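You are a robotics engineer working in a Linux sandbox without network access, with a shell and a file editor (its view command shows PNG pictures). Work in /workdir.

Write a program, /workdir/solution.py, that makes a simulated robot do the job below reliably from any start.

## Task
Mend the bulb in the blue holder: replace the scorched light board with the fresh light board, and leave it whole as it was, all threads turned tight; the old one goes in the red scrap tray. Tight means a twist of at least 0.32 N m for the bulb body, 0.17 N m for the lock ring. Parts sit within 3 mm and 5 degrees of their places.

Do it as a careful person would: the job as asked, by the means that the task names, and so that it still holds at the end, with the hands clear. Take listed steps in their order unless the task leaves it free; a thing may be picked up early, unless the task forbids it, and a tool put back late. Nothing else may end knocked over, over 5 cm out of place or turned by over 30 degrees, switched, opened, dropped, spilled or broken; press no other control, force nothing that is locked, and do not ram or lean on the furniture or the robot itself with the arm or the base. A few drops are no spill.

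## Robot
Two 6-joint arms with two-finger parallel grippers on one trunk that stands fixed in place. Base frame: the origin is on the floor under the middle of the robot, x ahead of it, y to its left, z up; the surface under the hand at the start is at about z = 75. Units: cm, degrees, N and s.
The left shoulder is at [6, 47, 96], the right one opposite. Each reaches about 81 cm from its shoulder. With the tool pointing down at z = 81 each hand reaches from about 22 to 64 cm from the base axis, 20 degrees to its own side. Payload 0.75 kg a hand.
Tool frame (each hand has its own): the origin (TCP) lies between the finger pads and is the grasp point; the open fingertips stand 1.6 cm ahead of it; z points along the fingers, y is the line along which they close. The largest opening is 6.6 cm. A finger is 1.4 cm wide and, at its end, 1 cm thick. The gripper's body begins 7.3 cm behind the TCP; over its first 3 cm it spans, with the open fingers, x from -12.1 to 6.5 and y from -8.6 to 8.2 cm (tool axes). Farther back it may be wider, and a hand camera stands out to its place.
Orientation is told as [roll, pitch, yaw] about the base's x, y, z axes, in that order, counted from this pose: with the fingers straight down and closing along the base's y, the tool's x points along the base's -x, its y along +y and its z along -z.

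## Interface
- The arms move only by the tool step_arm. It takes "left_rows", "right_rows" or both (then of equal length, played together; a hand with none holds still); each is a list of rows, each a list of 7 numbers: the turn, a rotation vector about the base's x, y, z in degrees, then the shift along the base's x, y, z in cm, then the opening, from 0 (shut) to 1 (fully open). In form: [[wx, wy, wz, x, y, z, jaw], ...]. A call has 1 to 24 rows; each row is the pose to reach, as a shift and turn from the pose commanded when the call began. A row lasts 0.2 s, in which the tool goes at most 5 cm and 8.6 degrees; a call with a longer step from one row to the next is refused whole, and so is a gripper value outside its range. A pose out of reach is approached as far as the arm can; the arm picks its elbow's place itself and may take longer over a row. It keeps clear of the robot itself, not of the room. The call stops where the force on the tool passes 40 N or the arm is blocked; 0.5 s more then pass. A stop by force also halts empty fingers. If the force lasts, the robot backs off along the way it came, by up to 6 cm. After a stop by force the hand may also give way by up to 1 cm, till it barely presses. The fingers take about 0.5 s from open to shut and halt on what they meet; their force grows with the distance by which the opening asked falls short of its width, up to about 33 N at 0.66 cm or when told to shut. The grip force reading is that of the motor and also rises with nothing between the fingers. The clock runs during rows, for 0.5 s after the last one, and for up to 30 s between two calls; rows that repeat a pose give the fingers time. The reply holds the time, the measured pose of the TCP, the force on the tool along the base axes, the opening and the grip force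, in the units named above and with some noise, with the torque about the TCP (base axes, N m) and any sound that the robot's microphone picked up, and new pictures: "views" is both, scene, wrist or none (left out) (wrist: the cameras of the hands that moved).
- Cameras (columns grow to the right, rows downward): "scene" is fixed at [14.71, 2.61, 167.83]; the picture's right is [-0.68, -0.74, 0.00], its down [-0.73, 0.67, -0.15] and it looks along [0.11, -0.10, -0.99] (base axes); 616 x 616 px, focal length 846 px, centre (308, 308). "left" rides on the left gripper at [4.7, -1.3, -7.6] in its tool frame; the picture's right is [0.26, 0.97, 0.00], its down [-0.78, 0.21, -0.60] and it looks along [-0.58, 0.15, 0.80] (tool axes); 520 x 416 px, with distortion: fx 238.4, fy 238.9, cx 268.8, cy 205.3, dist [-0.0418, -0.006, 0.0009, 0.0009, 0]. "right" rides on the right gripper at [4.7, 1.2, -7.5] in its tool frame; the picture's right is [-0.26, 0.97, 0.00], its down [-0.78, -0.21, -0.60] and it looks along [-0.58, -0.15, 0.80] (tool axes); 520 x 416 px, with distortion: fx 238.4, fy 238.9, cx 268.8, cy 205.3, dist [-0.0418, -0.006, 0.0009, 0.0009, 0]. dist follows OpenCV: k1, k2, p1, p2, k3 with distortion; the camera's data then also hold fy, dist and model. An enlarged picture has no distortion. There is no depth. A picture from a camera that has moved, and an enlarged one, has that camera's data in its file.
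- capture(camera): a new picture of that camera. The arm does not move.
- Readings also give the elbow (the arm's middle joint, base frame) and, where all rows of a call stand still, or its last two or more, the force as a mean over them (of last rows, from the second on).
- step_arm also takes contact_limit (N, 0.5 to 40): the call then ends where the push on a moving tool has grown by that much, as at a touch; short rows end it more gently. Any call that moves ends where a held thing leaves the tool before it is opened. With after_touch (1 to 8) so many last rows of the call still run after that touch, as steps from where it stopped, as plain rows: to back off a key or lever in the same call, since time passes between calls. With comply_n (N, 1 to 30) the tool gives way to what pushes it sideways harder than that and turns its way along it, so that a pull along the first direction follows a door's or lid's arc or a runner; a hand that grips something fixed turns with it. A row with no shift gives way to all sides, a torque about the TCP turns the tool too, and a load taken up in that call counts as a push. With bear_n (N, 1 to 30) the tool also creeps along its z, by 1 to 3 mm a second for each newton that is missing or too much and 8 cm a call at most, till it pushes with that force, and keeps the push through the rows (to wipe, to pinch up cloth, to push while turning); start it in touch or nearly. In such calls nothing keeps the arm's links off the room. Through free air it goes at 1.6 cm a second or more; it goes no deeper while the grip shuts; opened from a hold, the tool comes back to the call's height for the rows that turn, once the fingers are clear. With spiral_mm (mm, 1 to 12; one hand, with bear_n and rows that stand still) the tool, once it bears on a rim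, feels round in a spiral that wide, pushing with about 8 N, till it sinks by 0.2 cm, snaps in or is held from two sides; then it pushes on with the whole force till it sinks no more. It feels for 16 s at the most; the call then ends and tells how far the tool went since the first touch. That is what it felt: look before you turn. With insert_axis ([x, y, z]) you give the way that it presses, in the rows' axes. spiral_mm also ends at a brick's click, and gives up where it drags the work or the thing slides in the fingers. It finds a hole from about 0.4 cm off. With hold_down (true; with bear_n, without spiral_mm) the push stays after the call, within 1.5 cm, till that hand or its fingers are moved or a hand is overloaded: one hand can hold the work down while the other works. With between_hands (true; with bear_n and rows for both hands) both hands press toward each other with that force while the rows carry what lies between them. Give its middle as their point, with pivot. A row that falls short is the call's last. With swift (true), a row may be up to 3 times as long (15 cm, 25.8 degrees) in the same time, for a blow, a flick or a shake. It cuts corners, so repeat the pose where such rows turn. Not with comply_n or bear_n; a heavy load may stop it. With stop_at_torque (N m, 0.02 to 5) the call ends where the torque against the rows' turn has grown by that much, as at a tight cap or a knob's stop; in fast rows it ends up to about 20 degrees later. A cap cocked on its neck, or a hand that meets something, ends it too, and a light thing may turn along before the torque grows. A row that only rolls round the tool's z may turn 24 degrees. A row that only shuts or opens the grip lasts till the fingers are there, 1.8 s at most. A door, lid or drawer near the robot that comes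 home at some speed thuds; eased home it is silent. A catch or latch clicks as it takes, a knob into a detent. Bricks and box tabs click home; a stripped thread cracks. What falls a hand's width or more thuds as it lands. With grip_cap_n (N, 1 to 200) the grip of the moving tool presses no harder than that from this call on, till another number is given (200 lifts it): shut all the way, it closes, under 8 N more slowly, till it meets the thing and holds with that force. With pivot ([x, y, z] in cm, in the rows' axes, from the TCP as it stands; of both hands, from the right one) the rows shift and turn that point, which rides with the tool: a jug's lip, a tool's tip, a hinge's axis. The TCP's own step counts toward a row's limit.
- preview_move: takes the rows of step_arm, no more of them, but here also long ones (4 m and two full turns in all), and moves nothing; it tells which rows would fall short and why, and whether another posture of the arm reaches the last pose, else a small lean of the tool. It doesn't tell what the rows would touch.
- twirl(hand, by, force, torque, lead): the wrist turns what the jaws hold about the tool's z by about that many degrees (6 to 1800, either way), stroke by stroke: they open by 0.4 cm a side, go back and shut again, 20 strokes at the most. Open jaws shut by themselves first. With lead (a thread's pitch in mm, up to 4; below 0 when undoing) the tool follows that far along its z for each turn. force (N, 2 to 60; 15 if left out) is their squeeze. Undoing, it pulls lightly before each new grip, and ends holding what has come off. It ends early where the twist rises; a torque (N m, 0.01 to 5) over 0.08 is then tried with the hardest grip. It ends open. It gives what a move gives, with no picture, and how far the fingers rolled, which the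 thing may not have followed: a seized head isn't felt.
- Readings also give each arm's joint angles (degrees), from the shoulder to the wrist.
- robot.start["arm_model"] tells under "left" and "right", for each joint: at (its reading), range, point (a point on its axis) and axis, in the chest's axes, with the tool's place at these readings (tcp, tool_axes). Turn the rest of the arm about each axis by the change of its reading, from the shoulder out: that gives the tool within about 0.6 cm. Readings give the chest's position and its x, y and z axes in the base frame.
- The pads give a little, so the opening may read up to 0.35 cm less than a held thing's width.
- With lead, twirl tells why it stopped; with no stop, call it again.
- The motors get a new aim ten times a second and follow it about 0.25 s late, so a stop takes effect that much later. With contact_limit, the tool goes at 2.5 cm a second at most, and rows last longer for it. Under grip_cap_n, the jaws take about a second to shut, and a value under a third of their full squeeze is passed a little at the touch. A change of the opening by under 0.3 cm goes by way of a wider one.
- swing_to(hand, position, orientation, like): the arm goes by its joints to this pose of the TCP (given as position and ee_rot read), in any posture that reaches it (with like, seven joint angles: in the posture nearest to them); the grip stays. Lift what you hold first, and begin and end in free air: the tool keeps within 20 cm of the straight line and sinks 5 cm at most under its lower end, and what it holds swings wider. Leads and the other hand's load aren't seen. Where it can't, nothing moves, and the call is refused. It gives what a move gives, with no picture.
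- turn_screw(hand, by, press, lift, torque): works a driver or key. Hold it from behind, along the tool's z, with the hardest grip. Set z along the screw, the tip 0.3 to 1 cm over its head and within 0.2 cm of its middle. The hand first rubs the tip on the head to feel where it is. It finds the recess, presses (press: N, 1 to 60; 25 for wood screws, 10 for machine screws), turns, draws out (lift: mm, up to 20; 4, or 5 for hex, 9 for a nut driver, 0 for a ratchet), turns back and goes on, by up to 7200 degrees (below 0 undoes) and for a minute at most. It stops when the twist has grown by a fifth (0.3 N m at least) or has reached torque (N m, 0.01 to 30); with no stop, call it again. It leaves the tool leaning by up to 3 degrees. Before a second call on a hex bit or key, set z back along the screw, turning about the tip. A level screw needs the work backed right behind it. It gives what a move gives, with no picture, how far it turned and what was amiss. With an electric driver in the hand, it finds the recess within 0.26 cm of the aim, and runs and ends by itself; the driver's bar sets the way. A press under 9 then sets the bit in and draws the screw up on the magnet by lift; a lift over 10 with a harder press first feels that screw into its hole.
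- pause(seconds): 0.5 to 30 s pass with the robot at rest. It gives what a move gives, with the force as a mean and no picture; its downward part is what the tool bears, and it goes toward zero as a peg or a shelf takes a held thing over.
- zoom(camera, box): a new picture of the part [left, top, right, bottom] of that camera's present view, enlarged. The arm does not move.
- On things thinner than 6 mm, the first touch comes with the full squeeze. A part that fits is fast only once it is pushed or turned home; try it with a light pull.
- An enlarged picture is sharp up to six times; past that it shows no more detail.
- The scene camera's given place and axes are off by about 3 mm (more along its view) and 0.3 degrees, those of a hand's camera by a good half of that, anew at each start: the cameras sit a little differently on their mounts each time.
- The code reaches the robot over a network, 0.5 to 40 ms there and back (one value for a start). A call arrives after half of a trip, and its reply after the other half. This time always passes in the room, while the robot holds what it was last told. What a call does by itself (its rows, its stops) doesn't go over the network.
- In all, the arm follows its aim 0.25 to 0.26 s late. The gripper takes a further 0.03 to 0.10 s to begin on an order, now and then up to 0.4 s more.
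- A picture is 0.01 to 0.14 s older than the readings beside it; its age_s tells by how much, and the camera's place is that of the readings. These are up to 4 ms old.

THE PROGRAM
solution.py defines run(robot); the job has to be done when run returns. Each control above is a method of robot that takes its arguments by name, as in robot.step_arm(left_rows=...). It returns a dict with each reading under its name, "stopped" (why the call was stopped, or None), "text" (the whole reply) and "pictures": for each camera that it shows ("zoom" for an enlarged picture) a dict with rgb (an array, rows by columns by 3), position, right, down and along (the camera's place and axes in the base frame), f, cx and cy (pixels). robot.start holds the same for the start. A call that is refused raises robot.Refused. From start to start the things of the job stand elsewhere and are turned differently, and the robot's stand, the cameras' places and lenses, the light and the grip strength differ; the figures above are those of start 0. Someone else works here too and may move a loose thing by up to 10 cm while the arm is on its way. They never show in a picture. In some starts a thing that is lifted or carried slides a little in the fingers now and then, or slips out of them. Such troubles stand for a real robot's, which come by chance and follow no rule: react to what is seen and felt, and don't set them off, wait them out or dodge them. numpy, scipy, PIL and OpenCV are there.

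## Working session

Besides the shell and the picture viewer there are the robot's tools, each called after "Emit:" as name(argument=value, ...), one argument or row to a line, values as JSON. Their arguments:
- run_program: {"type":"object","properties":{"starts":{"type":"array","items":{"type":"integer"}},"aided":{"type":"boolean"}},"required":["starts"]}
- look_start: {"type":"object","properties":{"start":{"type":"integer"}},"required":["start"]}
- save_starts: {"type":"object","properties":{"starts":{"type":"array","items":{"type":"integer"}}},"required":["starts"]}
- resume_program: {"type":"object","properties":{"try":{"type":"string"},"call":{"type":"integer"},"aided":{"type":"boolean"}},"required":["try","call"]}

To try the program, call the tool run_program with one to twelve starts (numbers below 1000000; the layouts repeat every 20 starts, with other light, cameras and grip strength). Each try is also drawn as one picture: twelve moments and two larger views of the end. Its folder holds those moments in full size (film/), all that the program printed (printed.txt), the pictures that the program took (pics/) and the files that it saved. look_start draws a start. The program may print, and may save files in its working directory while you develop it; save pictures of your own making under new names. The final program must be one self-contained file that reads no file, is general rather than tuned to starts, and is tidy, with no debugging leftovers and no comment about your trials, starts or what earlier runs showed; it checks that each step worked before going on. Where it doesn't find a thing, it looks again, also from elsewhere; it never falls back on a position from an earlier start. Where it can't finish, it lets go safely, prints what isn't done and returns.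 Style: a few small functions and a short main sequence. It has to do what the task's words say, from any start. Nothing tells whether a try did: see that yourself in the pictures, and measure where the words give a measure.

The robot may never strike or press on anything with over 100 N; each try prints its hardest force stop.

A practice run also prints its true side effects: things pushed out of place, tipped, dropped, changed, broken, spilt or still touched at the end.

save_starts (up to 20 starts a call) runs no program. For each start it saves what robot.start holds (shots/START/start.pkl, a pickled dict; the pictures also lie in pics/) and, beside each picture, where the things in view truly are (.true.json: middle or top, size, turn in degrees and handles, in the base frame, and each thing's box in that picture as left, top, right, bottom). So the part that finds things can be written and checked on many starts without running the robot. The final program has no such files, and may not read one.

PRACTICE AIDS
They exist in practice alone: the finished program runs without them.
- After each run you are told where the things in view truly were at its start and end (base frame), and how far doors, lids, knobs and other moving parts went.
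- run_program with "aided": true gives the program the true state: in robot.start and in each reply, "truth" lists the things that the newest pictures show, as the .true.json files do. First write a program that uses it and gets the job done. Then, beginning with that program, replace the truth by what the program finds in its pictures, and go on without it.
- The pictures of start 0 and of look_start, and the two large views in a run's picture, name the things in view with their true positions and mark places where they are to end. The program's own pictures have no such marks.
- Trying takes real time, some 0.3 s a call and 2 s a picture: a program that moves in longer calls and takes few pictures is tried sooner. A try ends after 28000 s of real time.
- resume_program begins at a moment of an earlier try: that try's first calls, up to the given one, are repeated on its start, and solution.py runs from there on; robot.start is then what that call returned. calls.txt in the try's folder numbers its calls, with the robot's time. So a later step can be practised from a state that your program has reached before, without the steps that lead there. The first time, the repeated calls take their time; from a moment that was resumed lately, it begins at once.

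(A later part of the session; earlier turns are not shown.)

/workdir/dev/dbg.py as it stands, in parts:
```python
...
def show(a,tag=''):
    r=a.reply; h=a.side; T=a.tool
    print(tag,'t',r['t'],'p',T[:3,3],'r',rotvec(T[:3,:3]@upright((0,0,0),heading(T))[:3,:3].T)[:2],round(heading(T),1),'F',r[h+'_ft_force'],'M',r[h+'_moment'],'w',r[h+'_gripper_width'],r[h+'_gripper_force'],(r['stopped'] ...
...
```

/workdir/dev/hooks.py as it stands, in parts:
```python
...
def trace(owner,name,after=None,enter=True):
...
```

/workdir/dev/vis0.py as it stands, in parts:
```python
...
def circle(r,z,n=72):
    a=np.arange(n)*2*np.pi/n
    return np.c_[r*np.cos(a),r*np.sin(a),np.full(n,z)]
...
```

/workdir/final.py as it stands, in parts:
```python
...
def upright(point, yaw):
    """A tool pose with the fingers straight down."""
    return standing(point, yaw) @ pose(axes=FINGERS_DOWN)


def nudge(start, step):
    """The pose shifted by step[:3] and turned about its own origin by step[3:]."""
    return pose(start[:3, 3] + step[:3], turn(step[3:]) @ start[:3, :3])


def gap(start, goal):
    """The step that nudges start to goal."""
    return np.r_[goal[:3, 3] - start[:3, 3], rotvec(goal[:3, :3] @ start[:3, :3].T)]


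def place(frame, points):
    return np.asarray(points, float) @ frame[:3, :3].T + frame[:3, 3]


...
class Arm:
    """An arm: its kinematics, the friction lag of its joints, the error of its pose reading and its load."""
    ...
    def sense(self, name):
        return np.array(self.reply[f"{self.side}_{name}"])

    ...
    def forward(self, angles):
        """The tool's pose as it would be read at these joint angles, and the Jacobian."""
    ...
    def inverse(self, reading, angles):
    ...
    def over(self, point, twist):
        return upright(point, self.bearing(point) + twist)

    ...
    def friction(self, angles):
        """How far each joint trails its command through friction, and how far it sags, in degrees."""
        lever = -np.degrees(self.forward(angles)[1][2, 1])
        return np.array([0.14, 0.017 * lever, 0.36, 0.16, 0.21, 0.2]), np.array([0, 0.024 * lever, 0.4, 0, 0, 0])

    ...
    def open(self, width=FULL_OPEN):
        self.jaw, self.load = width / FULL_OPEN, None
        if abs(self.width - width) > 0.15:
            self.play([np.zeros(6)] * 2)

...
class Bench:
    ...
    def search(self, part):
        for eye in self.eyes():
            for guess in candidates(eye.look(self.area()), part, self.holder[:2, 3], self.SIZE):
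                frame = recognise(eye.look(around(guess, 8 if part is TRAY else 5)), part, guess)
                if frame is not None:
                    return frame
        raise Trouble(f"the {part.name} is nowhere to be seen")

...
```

```bash
cd /workdir; cat > dev/f1.py <<'E'
import re,pickle,sys
exec(open('/workdir/final.py').read())
np.set_printoptions(precision=2,suppress=True,linewidth=200)
class R: start=pickle.load(open('/workdir/shots/6/start.pkl','rb'))
arms={'r':Arm(R,'right'),'l':Arm(R,'left')}
lo,hi=map(int,sys.argv[1:3])
for l in open('/workdir/runs/026_start6/trace.txt'):
    n,s=l.split()[:2]; n=int(n)
    if not lo<=n<=hi: continue
    step,tool,q,lag,ab,F=[np.array(x.split(),float) for x in re.findall(r'\[([^]]*)\]',l)]
    a=arms[s]; T,J=a.forward(q)
    Jv=np.degrees(J[:3])/100
    w=place(T,a.wrist); Jw=Jv+np.cross(J[3:].T,(w-T[:3,3])/100).T
    print(n,s,'q',q[:3],'abs',ab[:3]*a.friction(q)[0][:3],'tcp',(Jv.T@F)[:3],'wr',(Jw.T@F)[:3],'lag',lag[:3])
E
python3 dev/f1.py 243 313
```

```text
245 r q [45.93 55.4  34.6 ] abs [ 0.36 -0.8   1.13] tcp [ 0.31 -1.32 -3.84] wr [0.39 2.63 0.12] lag [ 1. -1.  1.]
246 r q [45.93 54.45 36.78] abs [ 0.34 -0.35  0.35] tcp [-0.29 -0.97 -3.56] wr [-0.21  2.74  0.15] lag [ 1.  -1.5  1. ]
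249 r q [45.84 57.26 34.19] abs [-0.05  1.09  0.16] tcp [-0.32  1.75  3.24] wr [-0.41 -1.19  0.29] lag [-1.  1. -1.]
250 r q [45.7  56.31 35.4 ] abs [-0.01 -0.46  0.35] tcp [-0.01 -1.68 -4.01] wr [ 0.11  2.22 -0.12] lag [-1.87 -1.    1.  ]
251 r q [45.64 56.12 35.86] abs [ 0.05 -0.25  0.13] tcp [ 0.09 -1.57 -3.98] wr [ 0.2   2.33 -0.08] lag [-1. -1.  1.]
252 r q [45.63 56.06 36.05] abs [ 0.06 -0.17  0.17] tcp [ 0.19 -1.38 -3.64] wr [ 0.3   2.21 -0.05] lag [-0.55 -0.79  1.  ]
253 r q [45.63 56.03 36.06] abs [ 0.06 -0.1   0.39] tcp [-0.1  -1.22 -3.1 ] wr [-0.01  1.8  -0.08] lag [-0.5  -0.71  1.12]
254 r q [45.63 56.02 36.07] abs [ 0.06 -0.06  0.61] tcp [ 0.17 -0.77 -2.47] wr [0.25 1.77 0.07] lag [-0.54 -0.65  1.76]
255 r q [45.65 56.   36.09] abs [ 0.04 -0.02  0.83] tcp [ 0.13 -1.36 -2.7 ] wr [ 0.21  1.08 -0.25] lag [-0.5  -0.61  2.  ]
256 r q [45.65 55.98 36.5 ] abs [0.04 0.04 0.64] tcp [ 0.39 -1.35 -3.04] wr [ 0.48  1.51 -0.19] lag [-0.64 -0.57  2.  ]
257 r q [45.64 55.96 36.56] abs [0.05 0.1  0.8 ] tcp [-0.12 -1.04 -2.05] wr [-0.06  0.79 -0.21] lag [-0.69 -0.52  1.  ]
258 r q [45.63 55.95 36.58] abs [0.06 0.14 0.98] tcp [ 0.14 -1.21 -2.02] wr [ 0.19  0.49 -0.32] lag [-0.61 -0.47  1.47]
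259 r q [45.62 55.95 36.58] abs [0.07 0.19 1.2 ] tcp [ 0.22 -1.3  -2.02] wr [ 0.28  0.34 -0.38] lag [-0.48 -0.44  2.  ]
260 r q [45.64 55.86 37.19] abs [0.05 0.32 0.8 ] tcp [-0.06 -3.58 -4.2 ] wr [ 0.03 -0.74 -1.37] lag [-0.46 -0.41  2.  ]
261 r q [45.64 55.81 37.3 ] abs [0.05 0.41 0.89] tcp [-0.54 -4.23 -4.86] wr [-0.43 -1.01 -1.64] lag [-0.6  -0.28  1.  ]
262 r q [45.64 55.77 37.38] abs [0.05 0.49 1.01] tcp [ 0.11 -5.06 -4.93] wr [ 0.2  -2.28 -2.15] lag [-0.6 -0.2  1.3]
263 r q [45.65 55.41 38.12] abs [0.04 0.91 0.47] tcp [ 0.15 -4.6  -4.61] wr [ 0.24 -1.94 -1.95] lag [-0.59 -0.12  1.7 ]
264 r q [45.65 55.28 38.38] abs [0.04 1.1  0.37] tcp [ 0.25 -5.38 -4.86] wr [ 0.33 -2.91 -2.39] lag [-0.63 -1.    1.  ]
265 r q [45.65 55.28 38.4 ] abs [0.04 1.16 0.53] tcp [ 0.21 -6.13 -5.24] wr [ 0.29 -3.67 -2.78] lag [-0.66 -0.83  1.  ]
266 r q [45.64 55.23 38.49] abs [0.05 1.27 0.61] tcp [-0.25 -5.34 -4.38] wr [-0.18 -3.43 -2.46] lag [-0.66 -0.79  1.53]
267 r q [45.64 55.37 36.96] abs [ 0.05  0.21 -0.57] tcp [0.34 2.84 2.2 ] wr [0.32 1.95 1.31] lag [-0.58 -1.   -1.  ]
268 r q [45.64 55.33 35.62] abs [ 0.05 -0.06 -1.55] tcp [-0.31  2.17  0.85] wr [-0.3   2.51  1.19] lag [-0.56 -1.41 -1.  ]
269 r q [45.72 55.48 34.09] abs [ 0.25  2.55 -2.15] tcp [-0.29 -0.31  0.26] wr [-0.31 -0.85 -0.28] lag [ 1.  1. -1.]
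272 r q [45.76 56.47 33.19] abs [-0.14  2.18 -1.83] tcp [0.25 2.49 3.6 ] wr [ 0.15 -0.47  0.63] lag [-1.  1. -1.]
275 r q [45.48 57.06 34.11] abs [-0.11  1.97 -0.71] tcp [-0.13 -1.37 -0.75] wr [-0.13 -1.31 -0.69] lag [-1.97  1.    1.  ]
276 r q [45.44 56.71 34.89] abs [-0.04  0.01 -0.84] tcp [-0.48 -1.79 -3.91] wr [-0.33  1.93 -0.19] lag [-1. -1.  1.]
277 r q [45.43 56.42 35.27] abs [-0.03  0.32 -0.96] tcp [-0.12 -1.   -2.67] wr [-0.02  1.67  0.  ] lag [-0.51 -1.    1.  ]
278 r q [45.43 56.46 35.16] abs [-0.03  0.29 -0.6 ] tcp [0.32 1.64 1.28] wr [0.3  1.1  0.74] lag [-0.42 -1.    1.  ]
279 r q [45.42 56.42 35.18] abs [-0.03  0.36 -0.38] tcp [-0.09  0.83  0.27] wr [-0.09  1.04  0.47] lag [-0.46 -1.02  2.  ]
280 r q [45.44 56.4  35.17] abs [-0.04  0.4  -0.14] tcp [-0.15  0.39 -0.13] wr [-0.13  0.8   0.28] lag [-0.42 -0.96  2.  ]
281 r q [45.44 56.38 35.19] abs [-0.04  0.45  0.08] tcp [-0.09  0.24 -0.48] wr [-0.06  0.99  0.27] lag [-0.5  -0.92  2.  ]
282 r q [45.42 56.33 35.58] abs [-0.03  0.53 -0.07] tcp [-0.12 -1.41 -2.89] wr [-0.01  1.25 -0.22] lag [-0.5  -0.88  2.  ]
283 r q [45.42 56.33 35.59] abs [-0.02  0.57  0.14] tcp [-0.35 -0.67 -1.72] wr [-0.28  1.02 -0.03] lag [-0.4  -0.81  1.  ]
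284 r q [45.43 56.31 35.6 ] abs [-0.03  0.62  0.35] tcp [-0.31 -1.32 -2.06] wr [-0.24  0.39 -0.36] lag [-0.36 -0.78  1.65]
285 r q [45.42 56.28 36.19] abs [-0.02  0.69 -0.03] tcp [ 0.14 -1.6  -2.87] wr [ 0.24  0.89 -0.37] lag [-0.42 -0.74  2.  ]
286 r q [45.43 56.11 36.69] abs [-0.04  0.9  -0.32] tcp [ 0.35 -4.49 -4.72] wr [ 0.47 -1.57 -1.8 ] lag [-0.36 -0.69  1.  ]
287 r q [45.46 56.08 36.76] abs [-0.06  0.97 -0.18] tcp [ 0.11 -4.41 -4.63] wr [ 0.22 -1.55 -1.77] lag [-0.48 -0.48  1.  ]
288 r q [45.47 56.09 36.77] abs [-0.08  1.01  0.01] tcp [ 0.01 -4.79 -4.49] wr [ 0.11 -2.34 -2.04] lag [-0.69 -0.42  1.42]
289 r q [45.49 55.84 37.3 ] abs [-0.09  1.29 -0.3 ] tcp [ 0.59 -4.87 -4.49] wr [ 0.68 -2.5  -2.11] lag [-0.77 -0.4   2.  ]
290 r q [45.5  55.8  37.38] abs [-0.1   1.38 -0.21] tcp [-0.03 -5.62 -4.86] wr [ 0.06 -3.26 -2.5 ] lag [-0.88 -1.    1.  ]
291 r q [45.51 55.56 37.86] abs [-0.11  1.68 -0.51] tcp [ 0.49 -5.14 -4.81] wr [ 0.59 -2.57 -2.24] lag [-0.97 -0.93  1.37]
292 r q [45.52 55.56 37.85] abs [-0.12  1.74 -0.32] tcp [ 0.45 -1.96  0.02] wr [ 0.4  -3.19 -1.21] lag [-1.05 -1.    1.  ]
293 r q [45.45 55.8  35.79] abs [-0.05  0.9  -1.  ] tcp [0.52 2.13 2.45] wr [0.45 0.47 0.79] lag [-1.1 -1.  -1. ]
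294 r q [45.45 55.97 33.48] abs [-0.06  0.79 -1.38] tcp [-0.32  2.52  2.4 ] wr [-0.38  1.12  1.  ] lag [-0.6  1.  -1. ]
295 r q [45.47 56.04 32.17] abs [ 0.19  1.01 -0.85] tcp [0.02 2.23 2.44] wr [-0.04  0.55  0.76] lag [ 1.  1. -1.]
298 r q [45.69 55.86 33.57] abs [ 0.04  1.61 -0.72] tcp [-0.14 -1.82 -2.03] wr [-0.09 -0.43 -0.64] lag [1.13 1.   1.  ]
299 r q [45.56 55.92 33.59] abs [-0.2   2.07 -2.06] tcp [0.33 0.53 1.23] wr [ 0.28 -0.68  0.01] lag [-1.    1.65 -1.  ]
302 r q [45.4  57.28 33.1 ] abs [-0.05  2.14 -1.59] tcp [0.51 1.76 2.65] wr [ 0.42 -0.48  0.41] lag [-1.  2. -2.]
303 r q [45.48 57.34 33.37] abs [ 0.25  2.2  -0.95] tcp [-0.13 -1.65 -1.48] wr [-0.1  -0.84 -0.68] lag [1. 1. 1.]
304 r q [45.59 57.93 33.02] abs [ 0.18  1.73 -0.68] tcp [0.08 2.35 3.6 ] wr [-0.03 -0.73  0.53] lag [1.18 1.07 1.  ]
305 r q [45.6  57.93 32.81] abs [-0.16 -0.74  0.79] tcp [-0.17  0.22 -1.33] wr [-0.1   2.08  0.53] lag [-1. -1.  1.]
306 r q [45.58 57.31 33.5 ] abs [-0.19 -0.57  0.69] tcp [ 0.1  -1.09 -3.61] wr [0.26 2.79 0.28] lag [-1.43 -1.4   2.  ]
307 r q [45.58 57.21 33.7 ] abs [-0.19 -0.45  0.73] tcp [ 0.18 -1.56 -3.86] wr [0.34 2.33 0.03] lag [-1.68 -1.    1.  ]
308 r q [45.57 57.04 34.21] abs [-0.18 -0.26  0.48] tcp [-0.57 -1.4  -3.02] wr [-0.45  1.49 -0.13] lag [-1.69 -0.88  1.17]
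309 r q [45.56 56.99 34.29] abs [-0.17 -0.19  0.63] tcp [-0.7  -1.2  -3.57] wr [-0.56  2.51  0.14] lag [-1.61 -0.7   1.  ]
310 r q [45.56 56.91 34.98] abs [-0.17 -0.09  0.19] tcp [-0.4  -0.66 -2.62] wr [-0.29  2.18  0.22] lag [-1.54 -0.64  1.47]
311 r q [45.56 56.88 35.39] abs [-0.17 -0.03  0.01] tcp [-0.36 -1.21 -3.49] wr [-0.22  2.34  0.06] lag [-1.52 -0.54  1.  ]
312 r q [45.56 56.88 35.39] abs [-0.17  0.    0.24] tcp [-0.17 -0.68 -2.34] wr [-0.07  1.78  0.12] lag [-1.53 -0.49  1.  ]
313 r q [45.52 56.75 36.17] abs [-0.13  0.16 -0.31] tcp [-0.05 -1.79 -4.12] wr [ 0.1   2.12 -0.21] lag [-1.53 -0.45  1.65]
```

```bash
cd /workdir; cat > dev/x1.py <<'E'
import pickle
def run(robot):
    rng=np.random.default_rng(0); out=[]
    for side,goals in (('right',[((44,-5.5,93),),((36,-20,84),)]),):
        a=Arm(robot,side)
        for (p,) in goals:
            r=robot.swing_to(hand=side,position=[34,-24,100],orientation=[0,0,40],like=[float(x) for x in a.sense('joint angles')]); a.reply=r
            cmd=upright((34,-24,100),40)
            def send(new,n=1,hold=0):
                nonlocal cmd
                g=gap(cmd,new); rows=[[*map(float,g[3:]*(k+1)/n),*map(float,g[:3]*(k+1)/n),1.0] for k in range(n)]
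                r=robot.step_arm(**{side+'_rows':rows+[rows[-1]]*hold}); a.reply=r; cmd=new
                out.append(dict(cmd=cmd.copy(),q=a.joints,F=a.sense('ft_force'),M=a.sense('moment'),read=a.reading,text=r['text'],stopped=r['stopped'],hold=hold,goal=p))
            send(cmd,1,2)
            send(a.over(p,0),10)
            q0=a.inverse(cmd,a.joints); q=q0.copy()
            play=a.friction(q0)[0]
            for k in range(70):
                if k%7==0: v=rng.choice([-1,0,1],6)*play*.45
                q=np.clip(q+v,q0-2.2*play*(1,.7,2,2,2,2),q0+2.2*play*(1,.7,2,2,2,2))
                send(a.forward(q)[0],1,2*(k%2))
    pickle.dump(out,open('x1.pkl','wb'))
    print(out[5]['text'])
E
cat final.py dev/x1.py > solution.py
```

```text
(no output)
```

Emit:
run_program(
  starts=[6],
)

```text
start 6: the program ran to its end; ended at 143 s after 146 calls; force stops 0; side effects: none; picture: runs/027_start6/film.png
truly, at the start (base frame, cm): fresh light board middle [45.5, -20.4, 76.1], turned -33.0 degrees; milky dome middle [46.0, -4.5, 86.6], turned -90.0 degrees; red scrap tray top [43.9, 11.6, 75.4], turned -75.0 degrees; red scrap tray middle [43.9, 11.6, 76.1], turned -75.0 degrees; spring stand iron plug middle [63.7, -14.0, 80.1], turned 90.0 degrees; short stand iron plug middle [63.7, -8.0, 80.1], turned 90.0 degrees; iron strip switch middle [63.6, -2.5, 78.1], turned to -12.0 degrees (shut -12.0, open 12.0)
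truly, at the end (base frame, cm): bulb body middle [46.0, -4.5, 80.8], turned -90.0 degrees; fresh light board middle [45.5, -20.4, 76.1], turned -33.0 degrees; milky dome middle [46.0, -4.5, 86.6], turned -90.0 degrees; red scrap tray top [43.9, 11.6, 75.4], turned -75.0 degrees; spring stand iron plug middle [63.7, -14.0, 80.1], turned 90.0 degrees; short stand iron plug middle [63.7, -8.0, 80.1], turned 90.0 degrees; red scrap tray middle [43.9, 11.6, 76.1], turned -75.0 degrees; iron strip switch middle [63.6, -2.5, 78.1], turned to -12.0 degrees (shut -12.0, open 12.0)
truly, parts that move: iron strip switch turns from -12 (shut) to 12 (open) degrees: -12 at the start, -12 to -12 on the way, -12 at the end
t: 8.9
left_position: [27.26, 9.63, 106.97]
left_ee_rot: [0.8, 0.4, -0.2]
left_ft_force: [-0.6, 2.0, -1.0]
left_mean force: [-0.37, 0.8, -0.77]
left_moment: [-0.05, -0.03, -0.02]
left_gripper_width: 6.61
left_gripper_force: 0.1
left_joint angles: [60.4, 15.0, 0.0, 68.3, 0.0, 97.6, 60.1]
left_elbow: [12.6, 35.35, 123.5]
right_position: [43.86, -5.62, 92.05]
right_ee_rot: [-0.1, 1.0, 47.6]
right_ft_force: [-6.5, -7.1, -2.1]
right_mean force: [-6.23, -7.33, -1.42]
right_moment: [0.07, 0.0, 0.0]
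right_gripper_width: 6.62
right_gripper_force: 0.1
right_joint angles: [47.6, 48.7, 0.0, 40.1, -0.1, 92.4, 0.0]
right_elbow: [23.44, -27.66, 111.18]
right joints allow a turn about the tool's z of: [170.0, -170.0]
chest position: [0.0, 0.0, 95.99]
chest axes: [[1.0, 0.0, 0.0], [0.0, 1.0, 0.0], [0.0, 0.0, 1.0]]
```

```bash
cd /workdir; cat > dev/f2.py <<'E'
import re,pickle,sys
exec(open('/workdir/final.py').read())
np.set_printoptions(precision=2,suppress=True,linewidth=220)
class R: start=pickle.load(open('/workdir/shots/6/start.pkl','rb'))
a=Arm(R,'right')
out=pickle.load(open('/workdir/runs/027_start6/x1.pkl','rb'))
for k,o in enumerate(out):
    q=o['q']; qc=a.inverse(o['cmd'],q); T,J=a.forward(q)
    Jv=np.degrees(J[:3])/100; tau=Jv.T@o['F']+J[3:].T@o['M']
    o['tau']=tau; o['d']=qc-q; o['qc']=qc
    if k<48 or 72<=k<110: print(k,'q',q[:5],'cmd-q',(qc-q),'F',o['F'],'M',o['M'],'tau',tau[:5])
E
python3 dev/f2.py | sed -E 's/ +/ /g; s/\[ /[/g; s/ \]/]/g'
```

```text
0 q [39.61 3.07 99.57 0.01 78.9] cmd-q [-0.2 -1.4 -0.04 -0.01 -0.06 -0.37] F [5.4 5. 1.3] M [-0.05 0.11 -0.04] tau [0.11 -0.13 -2.21 0.12 -1.34]
1 q [47.49 48.49 40.18 -0.1 92.78] cmd-q [0.03 -0.33 -1.04 0.1 -0.04 -0.31] F [-9. -9.8 -2.] M [0.01 -0.09 -0.02] tau [-0.02 1.56 3.09 -0.06 2.58]
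2 q [47.47 48.62 40.1 -0.01 92.79] cmd-q [0.12 -0.47 -0.95 -0.06 -0.15 -0.29] F [-9. -9.9 -0.5] M [-0.1 -0.01 -0.03] tau [-0.06 0.87 2.8 -0.09 2.74]
3 q [47.5 48.63 40.1 -0.11 92.39] cmd-q [0.15 -0.47 -0.96 -0.04 0.16 -0.19] F [-3.4 -4.2 0.6] M [-0.05 0.14 0.] tau [-0.19 0.01 1. 0. 1.21]
4 q [47.51 48.63 40.1 -0.1 92.39] cmd-q [0.21 -0.47 -0.95 -0.12 0.07 -0.29] F [-2.9 -4.1 -0.8] M [-0.05 0.17 -0.04] tau [-0.4 0.8 1.35 -0.04 1.14]
5 q [47.59 48.65 40.04 -0.11 92.36] cmd-q [0.19 -0.49 -0.9 -0.18 0.01 -0.37] F [-6.5 -7.1 -2.1] M [0.07 0. 0.] tau [0. 1.51 2.43 0.05 1.86]
6 q [47.67 48.68 39.98 -0.31 91.89] cmd-q [0.17 -0.52 -0.84 -0.06 0.38 -0.29] F [-6.2 -6.8 -0.4] M [0.16 -0.03 0.02] tau [0.01 0.45 1.75 0.09 1.7]
7 q [47.69 48.82 39.5 -0.3 92.4] cmd-q [0.14 -0.67 -0.36 -0.13 -0.22 -0.29] F [-9.1 -11.2 -2.3] M [0.14 -0.06 0.] tau [-0.47 1.7 3.29 -0.11 2.73]
8 q [47.69 48.83 39.49 -0.3 92.39] cmd-q [0.14 -0.67 -0.35 -0.21 -0.31 -0.39] F [-10.4 -9.5 -2.2] M [0.16 -0.06 0.02] tau [0.73 1.62 3.17 0.32 2.64]
9 q [47.71 48.89 38.87 -0.41 92.51] cmd-q [0.06 -1.16 0.11 -0.03 -0.42 -0.15] F [-1. -2.4 -0.1] M [0.02 0.09 0.01] tau [-0.49 0.19 0.54 -0.09 0.53]
10 q [47.72 48.88 38.86 -0.4 92.37] cmd-q [-0.01 -1.59 -0.04 0.04 -0.29 -0.06] F [3.7 4. 0.4] M [-0.14 0.07 -0.01] tau [-0.03 -0.27 -0.99 -0.05 -0.94]
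11 q [47.73 48.91 38.77 -0.4 92.36] cmd-q [-0.08 -2.05 -0.11 0.11 -0.27 0.02] F [-2.9 -3.4 -2.8] M [0.1 -0.03 -0.02] tau [-0.11 1.65 1.58 0.02 0.8]
12 q [47.69 48.89 38.6 -0.21 92.19] cmd-q [-0.11 -2.21 -0.11 -0.01 -0.11 0.12] F [11. 11.1 0.9] M [-0.14 0.04 -0.02] tau [-0.38 -0.91 -3.05 -0.2 -2.99]
13 q [47.72 48.88 38.42 -0.3 92.44] cmd-q [-0.2 -2.2 -0.09 0.15 -0.36 -0.1] F [-2.6 -2.9 -2.8] M [0.16 -0.04 -0.02] tau [-0.04 1.57 1.42 0.07 0.64]
14 q [47.72 48.86 38.38 -0.3 92.5] cmd-q [-0.26 -2.18 -0.21 0.23 -0.42 -0.01] F [-1.5 -2.2 -2.7] M [0.12 -0.04 0.02] tau [-0.19 1.5 1.18 -0.02 0.41]
15 q [47.66 48.81 38.39 -0.11 92.4] cmd-q [-0.27 -2.13 -0.38 0.11 -0.32 -0.04] F [3.3 1.7 -2.1] M [-0.01 -0.09 0.04] tau [-0.69 1.02 -0.07 -0.33 -0.75]
16 q [47.66 48.79 38.39 -0.11 92.28] cmd-q [-0.27 -2.11 -0.21 0.18 -0.2 -0.04] F [10.2 12.5 1.6] M [-0.15 0.08 0.02] tau [0.53 -1.26 -3.3 0.13 -3.06]
17 q [47.66 48.66 39.01 -0.11 91.75] cmd-q [-0.27 -1.97 -0.67 0.25 0.33 -0.15] F [12.8 14. 0.6] M [-0.15 0.06 -0.02] tau [-0.03 -0.84 -3.59 -0.06 -3.64]
18 q [47.65 48.59 39.28 0.01 91.71] cmd-q [-0.25 -1.91 -0.79 0.21 0.37 -0.14] F [13. 13.1 0.6] M [0.01 -0.07 -0.06] tau [-0.5 -1.04 -3.71 -0.2 -3.74]
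19 q [47.64 48.51 39.8 0. 91.5] cmd-q [-0.25 -1.83 -1.14 0.28 0.58 -0.13] F [12.3 14.9 0.6] M [-0.15 0.03 -0.01] tau [0.53 -0.92 -3.73 0.11 -3.72]
20 q [47.65 48.43 40.21 0.01 91.19] cmd-q [-0.26 -1.75 -1.39 0.35 0.89 -0.14] F [12. 13.1 1.8] M [-0.18 0.09 -0.01] tau [-0.03 -1.5 -3.77 -0.06 -3.36]
21 q [47.63 48.44 39.95 0.1 91.87] cmd-q [-0.24 -1.76 -0.97 0.32 0.21 -0.13] F [-2.7 -3.4 -2.6] M [0.06 -0.13 0.] tau [-0.17 1.49 1.47 -0.12 0.73]
22 q [47.63 48.4 39.99 0.1 91.81] cmd-q [-0.24 -1.72 -0.85 0.4 0.27 -0.13] F [5.4 6.7 0.1] M [-0.16 0.05 -0.01] tau [0.28 -0.22 -1.52 0.03 -1.56]
23 q [47.64 48.38 40. 0.21 91.69] cmd-q [-0.25 -1.27 -1.02 0.37 0.48 -0.13] F [7.1 8.5 2.] M [-0.17 0.08 -0.02] tau [0.24 -1.35 -2.54 0.04 -2.03]
24 q [47.5 48.38 40. 0.6 91.83] cmd-q [-0.11 -0.84 -1.18 0.04 0.44 -0.05] F [3.7 4.6 1.7] M [-0.11 0.02 -0.02] tau [0.18 -1.08 -1.54 0.02 -1.08]
25 q [47.51 48.41 39.91 0.6 92.01] cmd-q [-0.12 -0.44 -1.25 0.1 0.36 -0.1] F [-3.9 -4.3 -0.3] M [-0.12 -0.02 0.] tau [-0. 0.46 1.27 -0.1 1.23]
26 q [47.49 48.46 39.89 0.49 92.03] cmd-q [-0.1 -0.06 -1.39 0.21 0.43 -0.18] F [-8.5 -10. -1.9] M [0.14 -0.04 -0.02] tau [-0.27 1.42 2.94 -0.04 2.49]
27 q [47.48 49.33 39.04 0.49 92.54] cmd-q [-0.09 -0.49 -0.71 0.21 0.01 -0.26] F [-10.5 -10.5 -2.2] M [0.05 -0.1 -0.01] tau [0.38 1.74 3.38 0.08 2.85]
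28 q [47.5 50.25 37.97 0.5 93.21] cmd-q [-0.11 -0.98 0.2 0.2 -0.56 -0.02] F [-9.8 -11.1 -2.1] M [0.08 -0.11 0.01] tau [-0.12 1.71 3.3 -0.08 2.81]
29 q [47.49 50.56 37.76 0.55 93.36] cmd-q [-0.1 -0.93 0.25 0.15 -0.62 -0.11] F [-10.3 -10.9 -1.9] M [0.13 -0.16 0.] tau [0.16 1.56 3.22 0.01 2.78]
30 q [47.48 50.56 37.76 0.59 93.36] cmd-q [-0.09 -0.93 0.25 0.04 -0.53 -0.01] F [-6.5 -7.1 -1.6] M [0.04 -0.09 0.02] tau [0.03 1.26 2.22 -0.04 1.82]
31 q [47.47 50.57 37.76 0.59 93.35] cmd-q [-0.08 -0.94 0.25 -0.03 -0.42 0.08] F [-4.6 -3.9 -0.7] M [-0.09 0.06 -0.04] tau [0.4 0.78 1.45 0.13 1.3]
32 q [47.48 50.57 37.77 0.58 93.19] cmd-q [-0.09 -0.94 0.24 -0.1 -0.16 0.22] F [2.6 2.9 1.8] M [-0.14 0.05 0.04] tau [0.06 -1.06 -1.14 -0.04 -0.63]
33 q [47.46 50.59 37.78 0.58 93.29] cmd-q [-0.07 -0.96 0.22 -0.17 -0.16 0.22] F [-2.4 -1.8 -0.4] M [0.06 -0.14 0.03] tau [0.35 0.22 0.54 0.05 0.45]
34 q [47.42 50.59 37.79 0.6 93.29] cmd-q [-0.03 -0.96 0.22 -0.26 -0.07 0.28] F [2.7 3.3 2.1] M [-0.04 -0.01 0.01] tau [0.14 -1.36 -1.41 0.02 -0.82]
35 q [47.4 50.57 37.86 0.59 93.29] cmd-q [-0.01 -0.94 0.14 -0.32 0.02 0.38] F [3.6 3.6 2.1] M [-0.05 -0.02 0.05] tau [-0.08 -1.4 -1.57 -0.09 -0.98]
36 q [47.4 50.56 37.99 0.09 93.41] cmd-q [-0.01 -0.93 0.01 0.1 -0. 0.18] F [3.9 4.3 2.9] M [-0.03 0.09 0.02] tau [0.04 -1.82 -1.88 0.06 -1.06]
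37 q [47.4 50.57 38.08 0.2 93.29] cmd-q [0.05 -1.37 -0.23 0.07 0.02 0.13] F [5.6 4.6 1.] M [-0.12 0.04 0.01] tau [-0.56 -0.79 -1.56 -0.25 -1.31]
38 q [47.42 50.58 38.1 0.3 93.23] cmd-q [0.1 -1.81 -0.42 0.04 -0.02 0.16] F [6.9 7.6 1.2] M [-0.12 -0.01 0.] tau [0.02 -1.09 -2.25 -0.08 -1.96]
39 q [47.44 50.56 37.87 0.51 93.4] cmd-q [0.14 -2.22 -0.31 -0.09 -0.28 0.05] F [3.2 3. -1.4] M [-0.11 0.04 0.] tau [-0.19 0.69 -0.32 -0.11 -0.77]
40 q [47.44 50.53 37.8 0.5 93.29] cmd-q [0.21 -2.62 -0.24 -0.02 -0.27 0.05] F [-0.4 -0.1 -4.1] M [0.05 -0.05 0.02] tau [0.15 2.26 1.2 0.04 -0.02]
41 q [47.59 49.69 38.01 0.49 92.63] cmd-q [0.12 -2.21 -0.45 0.06 0.3 0.08] F [10.3 10.1 0.5] M [-0.07 0. -0.04] tau [-0.51 -0.79 -2.8 -0.21 -2.82]
42 q [47.69 49.61 37.9 0.49 93.2] cmd-q [0.07 -2.57 -0.34 0.13 -0.37 0.07] F [3.7 4.4 -2.] M [-0.02 0.02 0.04] tau [0.16 0.94 -0.45 0.04 -1.12]
43 q [47.84 48.87 37.95 0.51 92.78] cmd-q [-0.01 -2.19 -0.39 0.19 -0.04 -0.15] F [6.9 7.6 0.5] M [-0.04 0.05 -0.02] tau [-0.04 -0.53 -1.97 0.01 -1.99]
44 q [47.86 48.83 38.02 0.49 92.73] cmd-q [-0.09 -2.15 -0.46 0.21 0.01 -0.25] F [12.5 14.1 1.7] M [-0.09 0.11 0.04] tau [0.12 -1.4 -3.82 0.06 -3.62]
45 q [47.86 48.8 38.01 0.49 92.71] cmd-q [-0.15 -2.12 -0.45 0.21 0.03 -0.34] F [8.2 8.2 -0.3] M [0.02 -0.07 -0.01] tau [-0.36 -0.24 -2.09 -0.16 -2.37]
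46 q [47.86 48.8 37.96 0.49 92.96] cmd-q [-0.22 -2.12 -0.4 0.21 -0.22 -0.43] F [-0.6 -1.2 -2.8] M [0.11 -0.08 0.02] tau [-0.18 1.49 0.94 -0.06 0.13]
47 q [47.86 48.78 37.95 0.49 92.97] cmd-q [-0.28 -2.09 -0.39 0.21 -0.23 -0.52] F [5.7 7.4 0.5] M [-0.08 0.07 -0.03] tau [0.37 -0.45 -1.74 0.14 -1.75]
72 q [39.63 3.07 99.47 -0.01 79.1] cmd-q [-0.23 -1.41 0.06 0. -0.26 -0.04] F [5.6 5.3 1.3] M [-0.05 0.1 0.01] tau [0.2 -0.12 -2.3 0.12 -1.42]
73 q [41.62 20.75 106.07 -0.06 53.94] cmd-q [0.37 0.23 -0.42 0.05 -0.52 0.06] F [-0.1 -1.1 2.1] M [-0.1 0.04 0.03] tau [-0.27 -0.65 -0.1 -0.18 0.26]
74 q [41.83 21.22 106.06 -0.05 53.66] cmd-q [0.22 0.07 -0.26 0.05 -0.15 -0.03] F [-0.5 -0.4 1.6] M [0.1 -0.11 0.03] tau [0.04 -0.71 -0.28 -0.01 -0.02]
75 q [41.9 21.55 106.13 -0.07 53.73] cmd-q [0.22 0.05 -0.16 0.07 -0.12 -0.01] F [0.7 0.7 2.7] M [-0.09 0.11 -0.01] tau [0.01 -1.06 -0.86 0.02 -0.04]
76 q [41.92 22.07 106.26 -0.06 53.5] cmd-q [0.25 -0.17 -0.13 0.06 0.21 0.09] F [0.1 0. 2.] M [-0.01 -0.03 -0.03] tau [-0.06 -0.82 -0.5 -0.01 -0.02]
77 q [42.11 22.33 106.3 -0.11 53.8] cmd-q [0.14 -0.29 -0.01 0.1 -0. -0.21] F [-0.9 -1.5 2.1] M [0.04 -0.05 0.01] tau [-0.19 -0.67 0.11 -0.09 0.29]
78 q [42.1 22.37 106.27 -0.11 53.99] cmd-q [0.19 -0.34 0.18 0.11 -0.1 -0.1] F [0. 0.4 1.9] M [0.1 -0.1 -0.01] tau [0.11 -0.93 -0.67 0.06 -0.18]
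79 q [42.21 22.38 106.54 -0.11 53.99] cmd-q [0.09 -0.35 0.07 0.11 -0. -0.19] F [1.8 1.5 2.7] M [-0.09 0.09 -0.02] tau [-0.06 -1.24 -1.38 -0.01 -0.31]
80 q [42.21 22.4 106.59 -0.1 54.02] cmd-q [0.08 -0.36 0.19 0.1 0.06 -0.03] F [2.5 1.1 1.5] M [0.07 -0.13 0.] tau [-0.34 -1.08 -1.48 -0.17 -0.64]
81 q [42.21 22.39 106.78 -0.08 54.02] cmd-q [0.09 -0.36 0.16 0.07 0.06 -0.06] F [1. 1.7 1.9] M [0.01 0.01 0.] tau [0.23 -0.99 -1.15 0.11 -0.35]
82 q [42.21 22.37 106.89 -0.08 53.99] cmd-q [0.08 -0.34 0.21 0.07 0.09 -0.15] F [1.3 0.8 3.3] M [0.03 -0.01 0.03] tau [-0.08 -1.52 -1.34 -0.05 -0.29]
83 q [42.2 22.4 107. -0.09 54.02] cmd-q [0.1 -0.37 0.23 0.08 0.07 -0.22] F [1.3 1.4 1.4] M [0.06 -0.06 0.01] tau [0.07 -0.89 -1.13 0.02 -0.45]
84 q [42.2 22.41 107.02 -0.08 54.01] cmd-q [0.1 -0.38 0.21 0.08 0.07 -0.22] F [2. 1.5 0.9] M [0.07 -0.09 0.01] tau [-0.08 -0.8 -1.28 -0.05 -0.6]
85 q [42.2 22.41 107.08 -0.08 54.01] cmd-q [0.1 -0.38 0.15 0.08 0.07 -0.22] F [1.1 0.7 2.] M [0.04 -0.03 0.] tau [-0.09 -1. -0.99 -0.03 -0.28]
86 q [42.2 22.42 107.09 -0.08 54.01] cmd-q [0.1 -0.38 0.13 0.08 0.07 -0.22] F [1.4 1.4 1.1] M [0.04 -0.04 0.] tau [0.04 -0.75 -1.07 0.02 -0.44]
87 q [42.22 22.41 107.12 -0.1 54.05] cmd-q [0.08 -0.38 0.11 0.1 0.03 -0.18] F [0.8 1.4 1.6] M [0.03 -0.07 0.01] tau [0.2 -0.9 -1.02 0.05 -0.36]
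88 q [42.22 22.42 107.14 -0.1 54.05] cmd-q [0.08 -0.38 0.09 0.17 -0.06 -0.09] F [0.6 0.9 2.] M [0.04 -0.02 0.01] tau [0.11 -0.96 -0.89 0.05 -0.23]
89 q [42.22 22.43 107.18 -0.1 54.02] cmd-q [0.07 -0.4 0.05 0.24 -0.13 -0.01] F [0.1 0.9 2.1] M [-0.06 0.05 0.03] tau [0.26 -0.83 -0.65 0.07 -0.03]
90 q [42.23 22.45 107.2 -0.1 54.01] cmd-q [0.07 -0.42 0.03 0.31 -0.2 0.08] F [-1.5 -0.6 2.2] M [-0.06 0.06 -0.01] tau [0.21 -0.56 0.2 0.09 0.41]
91 q [42.21 22.47 107.19 -0.02 53.79] cmd-q [0.08 -0.44 0.04 0.31 -0.09 -0.05] F [1.6 0.3 2.7] M [-0.12 0.1 0.06] tau [-0.27 -1.08 -0.98 -0.19 -0.09]
92 q [42.21 22.49 107.2 -0.02 53.82] cmd-q [0.09 -0.46 0.03 0.38 -0.21 -0.06] F [-1.4 -1.4 1.2] M [-0.01 -0.08 0.03] tau [-0.01 -0.25 0.46 -0.08 0.36]
93 q [42.22 22.5 107.21 -0.02 53.82] cmd-q [0.08 -0.46 0.02 0.44 -0.3 0.03] F [0.1 -1. 1.5] M [-0.01 -0.02 0.05] tau [-0.26 -0.51 -0.1 -0.18 0.13]
94 q [42.22 22.5 107.22 0.08 53.81] cmd-q [0.08 -0.47 0.01 0.42 -0.39 -0.15] F [-1.4 -1.3 2.1] M [-0.07 0.03 0.07] tau [0.06 -0.49 0.36 -0.07 0.48]
95 q [42.25 22.51 107.22 0.08 53.81] cmd-q [0.05 -0.48 0.01 0.42 -0.48 -0.26] F [-1.4 -2.5 1.] M [-0.08 0.03 0.07] tau [-0.28 0.06 0.92 -0.22 0.63]
96 q [42.28 22.52 107.25 0.59 53.51] cmd-q [0.01 -0.48 -0.02 -0.09 -0.27 0.04] F [-1.4 -1.5 1.3] M [-0.02 -0.11 0.04] tau [-0.02 -0.29 0.45 -0.12 0.35]
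97 q [42.23 22.54 107.3 0.61 53.09] cmd-q [0.07 -0.51 -0.08 -0.11 0.05 -0.06] F [3. 2.7 1.7] M [-0.05 0.13 -0.04] tau [-0.05 -1.09 -1.83 0.07 -0.66]
98 q [42.25 22.54 107.33 0.61 53.09] cmd-q [0.04 -0.51 -0.1 -0.11 -0.05 -0.17] F [2.9 1.8 1.3] M [-0.11 0.17 -0.01] tau [-0.26 -0.77 -1.4 -0.06 -0.46]
99 q [42.25 22.53 107.36 0.61 53.06] cmd-q [0.04 -0.5 -0.14 -0.11 -0.11 -0.26] F [1.6 1.7 0.5] M [-0.1 0.16 -0.05] tau [0.02 -0.33 -0.84 0.09 -0.27]
100 q [42.26 22.52 107.58 0.49 52.61] cmd-q [0.03 -0.48 -0.35 0.01 0.25 -0.24] F [1.7 2.5 0.5] M [-0.08 0.13 -0.04] tau [0.23 -0.45 -1.11 0.16 -0.43]
101 q [42.26 22.52 107.59 0.49 52.61] cmd-q [0.04 -0.49 -0.36 0.01 0.16 -0.33] F [1.6 0.6 0.5] M [0.04 0.02 -0.02] tau [-0.27 -0.43 -0.75 -0.05 -0.32]
102 q [42.27 22.52 107.6 0.49 52.61] cmd-q [0.03 -0.48 -0.37 0.01 0.25 -0.33] F [2.1 0.7 0.4] M [0.04 0.05 -0.08] tau [-0.43 -0.43 -0.87 -0.04 -0.39]
103 q [42.27 22.52 107.61 0.49 52.6] cmd-q [0.03 -0.49 -0.39 0.01 0.35 -0.23] F [2.3 1.5 0.8] M [-0.07 0.14 -0.02] tau [-0.19 -0.54 -1.09 -0.02 -0.38]
104 q [42.27 22.51 107.66 0.49 52.58] cmd-q [0.03 -0.47 -0.44 0.01 0.47 -0.23] F [1.8 2.1 0.3] M [-0.09 0.12 -0.03] tau [0.1 -0.35 -1. 0.09 -0.4]
105 q [42.27 22.51 107.69 0.37 53.11] cmd-q [0.03 -0.48 -0.46 0.13 0.03 -0.22] F [-1.2 -1.9 -0.6] M [0.1 -0.18 0.04] tau [-0.19 0.33 0.78 -0.16 0.22]
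106 q [42.26 22.53 107.67 0.41 53.12] cmd-q [0.04 -0.5 -0.44 0.09 0.11 -0.2] F [-1.5 -1.1 -0.4] M [0.05 -0.18 0.01] tau [0.09 0.24 0.65 -0.04 0.2]
107 q [42.26 22.53 107.67 0.41 53.12] cmd-q [0.04 -0.5 -0.44 0.09 0.2 -0.2] F [0.5 1.6 0.6] M [0.01 -0.11 0.05] tau [0.38 -0.52 -0.79 0.05 -0.37]
108 q [42.26 22.53 107.67 0.41 53.12] cmd-q [0.04 -0.5 -0.44 0.09 0.3 -0.2] F [0. 0.9 1.] M [0. -0.04 0.04] tau [0.3 -0.5 -0.49 0.06 -0.14]
109 q [42.27 22.55 107.62 0.41 53.31] cmd-q [-0.03 -0.52 -0.55 0.02 0.21 -0.21] F [-1.2 -0.2 0.3] M [0.06 -0.14 0.03] tau [0.29 -0.12 0.19 0.05 0.06]
```

```bash
cd /workdir; cat > dev/f3.py <<'E'
import re,pickle,sys
exec(open('/workdir/final.py').read())
np.set_printoptions(precision=2,suppress=True,linewidth=220)
class R: start=pickle.load(open('/workdir/shots/6/start.pkl','rb'))
a=Arm(R,'right')
out=pickle.load(open('/workdir/runs/027_start6/x1.pkl','rb'))
def ev(rp,rr,show=False,mode=0):
    res=[]
    for seg in (out[:72],out[72:]):
        cmd=seg[0]['cmd']; D=[];Tq=[]
        for k in range(1,72):
            g=gap(seg[k-1]['cmd'],seg[k]['cmd'])
            if rp: g[:3]=np.round(g[:3]/rp)*rp
            if rr: g[3:]=np.round(g[3:]/rr)*rr
            cmd=nudge(cmd,g); o=seg[k]; q=o['q']; d=a.inverse(cmd,q)-q
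            T,J=a.forward(q); Jv=np.degrees(J[:3])/100; w=place(T,a.wrist); Jw=Jv+np.cross(J[3:].T,(w-T[:3,3])/100).T
            D.append(d); Tq.append(np.r_[(Jw.T@o['F'])[:3],J[3:].T[3:]@o['M'],o['F'],o['M']])
            if show and k<45: print(k,'q',q[:5],'d',d,'tw',Tq[-1][:6])
        D=np.array(D);Tq=np.array(Tq); X=np.c_[Tq[:,6:],np.ones(len(D))]
        r=D-X@np.linalg.lstsq(X,D,rcond=None)[0]
        res.append((D.std(0),r.std(0)))
    print(rp,rr,*[f'{s} -> {r}' for s,r in res])
for rp in (0,.01,.02,.05,.1):
    for rr in (0,.05,.1): ev(rp,rr)
E
python3 dev/f3.py | sed -E 's/ +/ /g; s/\[ /[/g; s/ \]/]/g'
```

```text
0 0 [0.15 0.68 0.43 0.14 0.28 0.21] -> [0.12 0.26 0.4 0.13 0.23 0.19] [0.13 0.48 0.27 0.17 0.18 0.13] -> [0.09 0.16 0.18 0.11 0.15 0.12]
0 0.05 [0.14 0.75 0.69 0.15 0.44 0.2] -> [0.11 0.38 0.65 0.13 0.43 0.17] [0.1 0.5 0.25 0.21 0.22 0.15] -> [0.08 0.17 0.18 0.12 0.16 0.12]
0 0.1 [0.15 0.71 0.51 0.16 0.37 0.22] -> [0.12 0.29 0.47 0.15 0.31 0.21] [0.14 0.44 0.32 0.31 0.23 0.24] -> [0.12 0.15 0.19 0.21 0.19 0.22]
0.01 0 [0.14 0.66 0.39 0.14 0.29 0.2] -> [0.11 0.25 0.36 0.13 0.22 0.18] [0.13 0.48 0.28 0.17 0.18 0.12] -> [0.1 0.16 0.17 0.11 0.15 0.12]
0.01 0.05 [0.14 0.69 0.52 0.15 0.37 0.19] -> [0.11 0.3 0.48 0.13 0.35 0.16] [0.11 0.5 0.26 0.21 0.22 0.15] -> [0.09 0.17 0.18 0.12 0.16 0.12]
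0.01 0.1 [0.14 0.68 0.45 0.16 0.36 0.21] -> [0.11 0.26 0.39 0.15 0.29 0.21] [0.14 0.44 0.33 0.31 0.24 0.23] -> [0.13 0.15 0.19 0.21 0.2 0.22]
0.02 0 [0.16 0.68 0.49 0.14 0.28 0.24] -> [0.14 0.28 0.45 0.13 0.23 0.21] [0.15 0.47 0.31 0.17 0.21 0.13] -> [0.1 0.16 0.19 0.11 0.17 0.12]
0.02 0.05 [0.15 0.77 0.8 0.15 0.48 0.23] -> [0.12 0.42 0.74 0.13 0.46 0.19] [0.13 0.5 0.29 0.21 0.23 0.14] -> [0.09 0.17 0.2 0.12 0.18 0.12]
0.02 0.1 [0.16 0.7 0.55 0.16 0.36 0.23] -> [0.14 0.31 0.52 0.15 0.32 0.22] [0.16 0.44 0.35 0.31 0.23 0.25] -> [0.13 0.15 0.19 0.21 0.18 0.23]
0.05 0 [0.14 0.69 0.76 0.14 0.37 0.2] -> [0.12 0.36 0.69 0.13 0.34 0.17] [0.11 0.41 0.29 0.17 0.2 0.14] -> [0.1 0.16 0.17 0.11 0.16 0.12]
0.05 0.05 [0.14 0.8 1.08 0.15 0.64 0.19] -> [0.11 0.5 0.97 0.13 0.6 0.16] [0.1 0.43 0.25 0.22 0.24 0.18] -> [0.1 0.16 0.17 0.12 0.16 0.13]
0.05 0.1 [0.14 0.74 0.87 0.16 0.47 0.2] -> [0.12 0.43 0.8 0.15 0.45 0.19] [0.13 0.38 0.34 0.31 0.21 0.19] -> [0.12 0.16 0.19 0.21 0.18 0.18]
0.1 0 [0.39 0.98 1.32 0.15 0.72 0.48] -> [0.36 0.67 1.21 0.14 0.61 0.43] [0.29 0.64 0.4 0.17 0.24 0.26] -> [0.24 0.25 0.36 0.11 0.22 0.25]
0.1 0.05 [0.37 0.88 1. 0.15 0.45 0.46] -> [0.33 0.54 0.92 0.13 0.37 0.41] [0.28 0.66 0.4 0.21 0.26 0.26] -> [0.24 0.25 0.35 0.12 0.22 0.24]
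0.1 0.1 [0.39 0.96 1.25 0.17 0.68 0.46] -> [0.36 0.63 1.12 0.16 0.55 0.43] [0.33 0.59 0.38 0.31 0.26 0.39] -> [0.29 0.22 0.34 0.2 0.24 0.36]
```

```bash
cd /workdir; cat > dev/f4.py <<'E'
import re,pickle,sys
exec(open('/workdir/final.py').read())
np.set_printoptions(precision=2,suppress=True,linewidth=220)
class R: start=pickle.load(open('/workdir/shots/6/start.pkl','rb'))
a=Arm(R,'right')
out=pickle.load(open('/workdir/runs/027_start6/x1.pkl','rb'))
img=np.full((600,1500,3),255,np.uint8)
for si,seg in enumerate((out[1:72],out[73:])):
    D=[];Tq=[];H=[];Q=[]
    for o in seg:
        q=o['q']; d=a.inverse(o['cmd'],q)-q; F=o['F']
        m=re.search(r'right_mean force: \[([^]]*)\]',o['text'])
        if m: F=np.array(m.group(1).split(','),float)
        T,J=a.forward(q); Jv=np.degrees(J[:3])/100; w=place(T,a.wrist); Jw=Jv+np.cross(J[3:].T,(w-T[:3,3])/100).T
        D.append(d); Tq.append(Jw.T@F+J[3:].T@o['M']); H.append(bool(m)); Q.append(q)
    D=np.array(D);Tq=np.array(Tq);H=np.array(H);dq=np.diff(Q,axis=0,prepend=[Q[0]])
    print('friction',*a.friction(q))
    for j in range(6):
        for sel in (H,~H):
            p=np.polyfit(D[sel,j],Tq[sel,j],1); print(si,j,'tau=',p,'res',np.std(Tq[sel,j]-np.polyval(p,D[sel,j])).round(2),end=' | ')
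        print('moving+',Tq[dq[:,j]>.15,j].mean().round(2),D[dq[:,j]>.15,j].mean().round(2),'moving-',Tq[dq[:,j]<-.15,j].mean().round(2),D[dq[:,j]<-.15,j].mean().round(2))
        if j<5:
          x=(D[:,j]-D[:,j].min())/np.ptp(D[:,j])*260+20+300*j; y=(Tq[:,j]-Tq[:,j].min())/np.ptp(Tq[:,j])*260+20+300*si
          for k in range(len(x)): cv2.circle(img,(int(x[k]),int(y[k])),3,(0,0,255) if dq[k,j]>.15 else (255,0,0) if dq[k,j]<-.15 else (0,0,0),-1 if H[k] else 1)
cv2.imwrite('/workdir/pics/show.png',img)
E
python3 dev/f4.py 2>/dev/null| sed -E 's/ +/ /g; s/\[ /[/g; s/ \]/]/g'
```

```text
friction [0.14 0.95 0.36 0.16 0.21 0.2] [0. 1.34 0.4 0. 0. 0.]
0 0 tau= [-0.39 0.01] res 0.15 | 0 0 tau= [0.08 -0.02] res 0.26 | moving+ 0.06 0.12 moving- nan nan
0 1 tau= [-1.65 -1.8] res 0.5 | 0 1 tau= [-1.68 -1.92] res 0.56 | moving+ -1.16 -0.75 moving- 2.22 -2.2
0 2 tau= [0.04 0.28] res 0.42 | 0 2 tau= [-0.04 0.12] res 0.42 | moving+ -0.15 -0.7 moving- 0.47 -0.23
0 3 tau= [-0.04 -0.03] res 0.05 | 0 3 tau= [-0.02 -0.01] res 0.06 | moving+ -0.07 -0.01 moving- 0.02 0.05
0 4 tau= [0.16 -0.01] res 0.11 | 0 4 tau= [0.1 0.01] res 0.11 | moving+ -0.08 -0.18 moving- 0.07 0.23
0 5 tau= [-0.01 0.01] res 0.02 | 0 5 tau= [-0.01 0.] res 0.03 | moving+ -0.0 0.04 moving- 0.01 -0.05
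friction [0.14 0.66 0.36 0.16 0.21 0.2] [0. 0.93 0.4 0. 0. 0.]
1 0 tau= [-0.47 0.] res 0.08 | 1 0 tau= [-0.29 0.01] res 0.18 | moving+ -0.1 0.1 moving- 0.06 -0.14
1 1 tau= [-1.72 -1.1] res 0.25 | 1 1 tau= [-1.81 -1.14] res 0.35 | moving+ -0.86 -0.13 moving- 1.71 -1.56
1 2 tau= [-1.58 -0.5] res 0.31 | 1 2 tau= [-1.39 -0.47] res 0.4 | moving+ -0.69 -0.14 moving- 0.94 -0.71
1 3 tau= [-0.18 0.] res 0.04 | 1 3 tau= [-0.13 -0.01] res 0.05 | moving+ -0.07 -0.12 moving- 0.06 -0.03
1 4 tau= [-0.21 -0.01] res 0.12 | 1 4 tau= [-0.03 -0.] res 0.12 | moving+ -0.12 -0.06 moving- 0.08 0.01
1 5 tau= [0.01 -0.] res 0.04 | 1 5 tau= [-0.04 -0.01] res 0.04 | moving+ -0.01 -0.16 moving- -0.0 0.01
```

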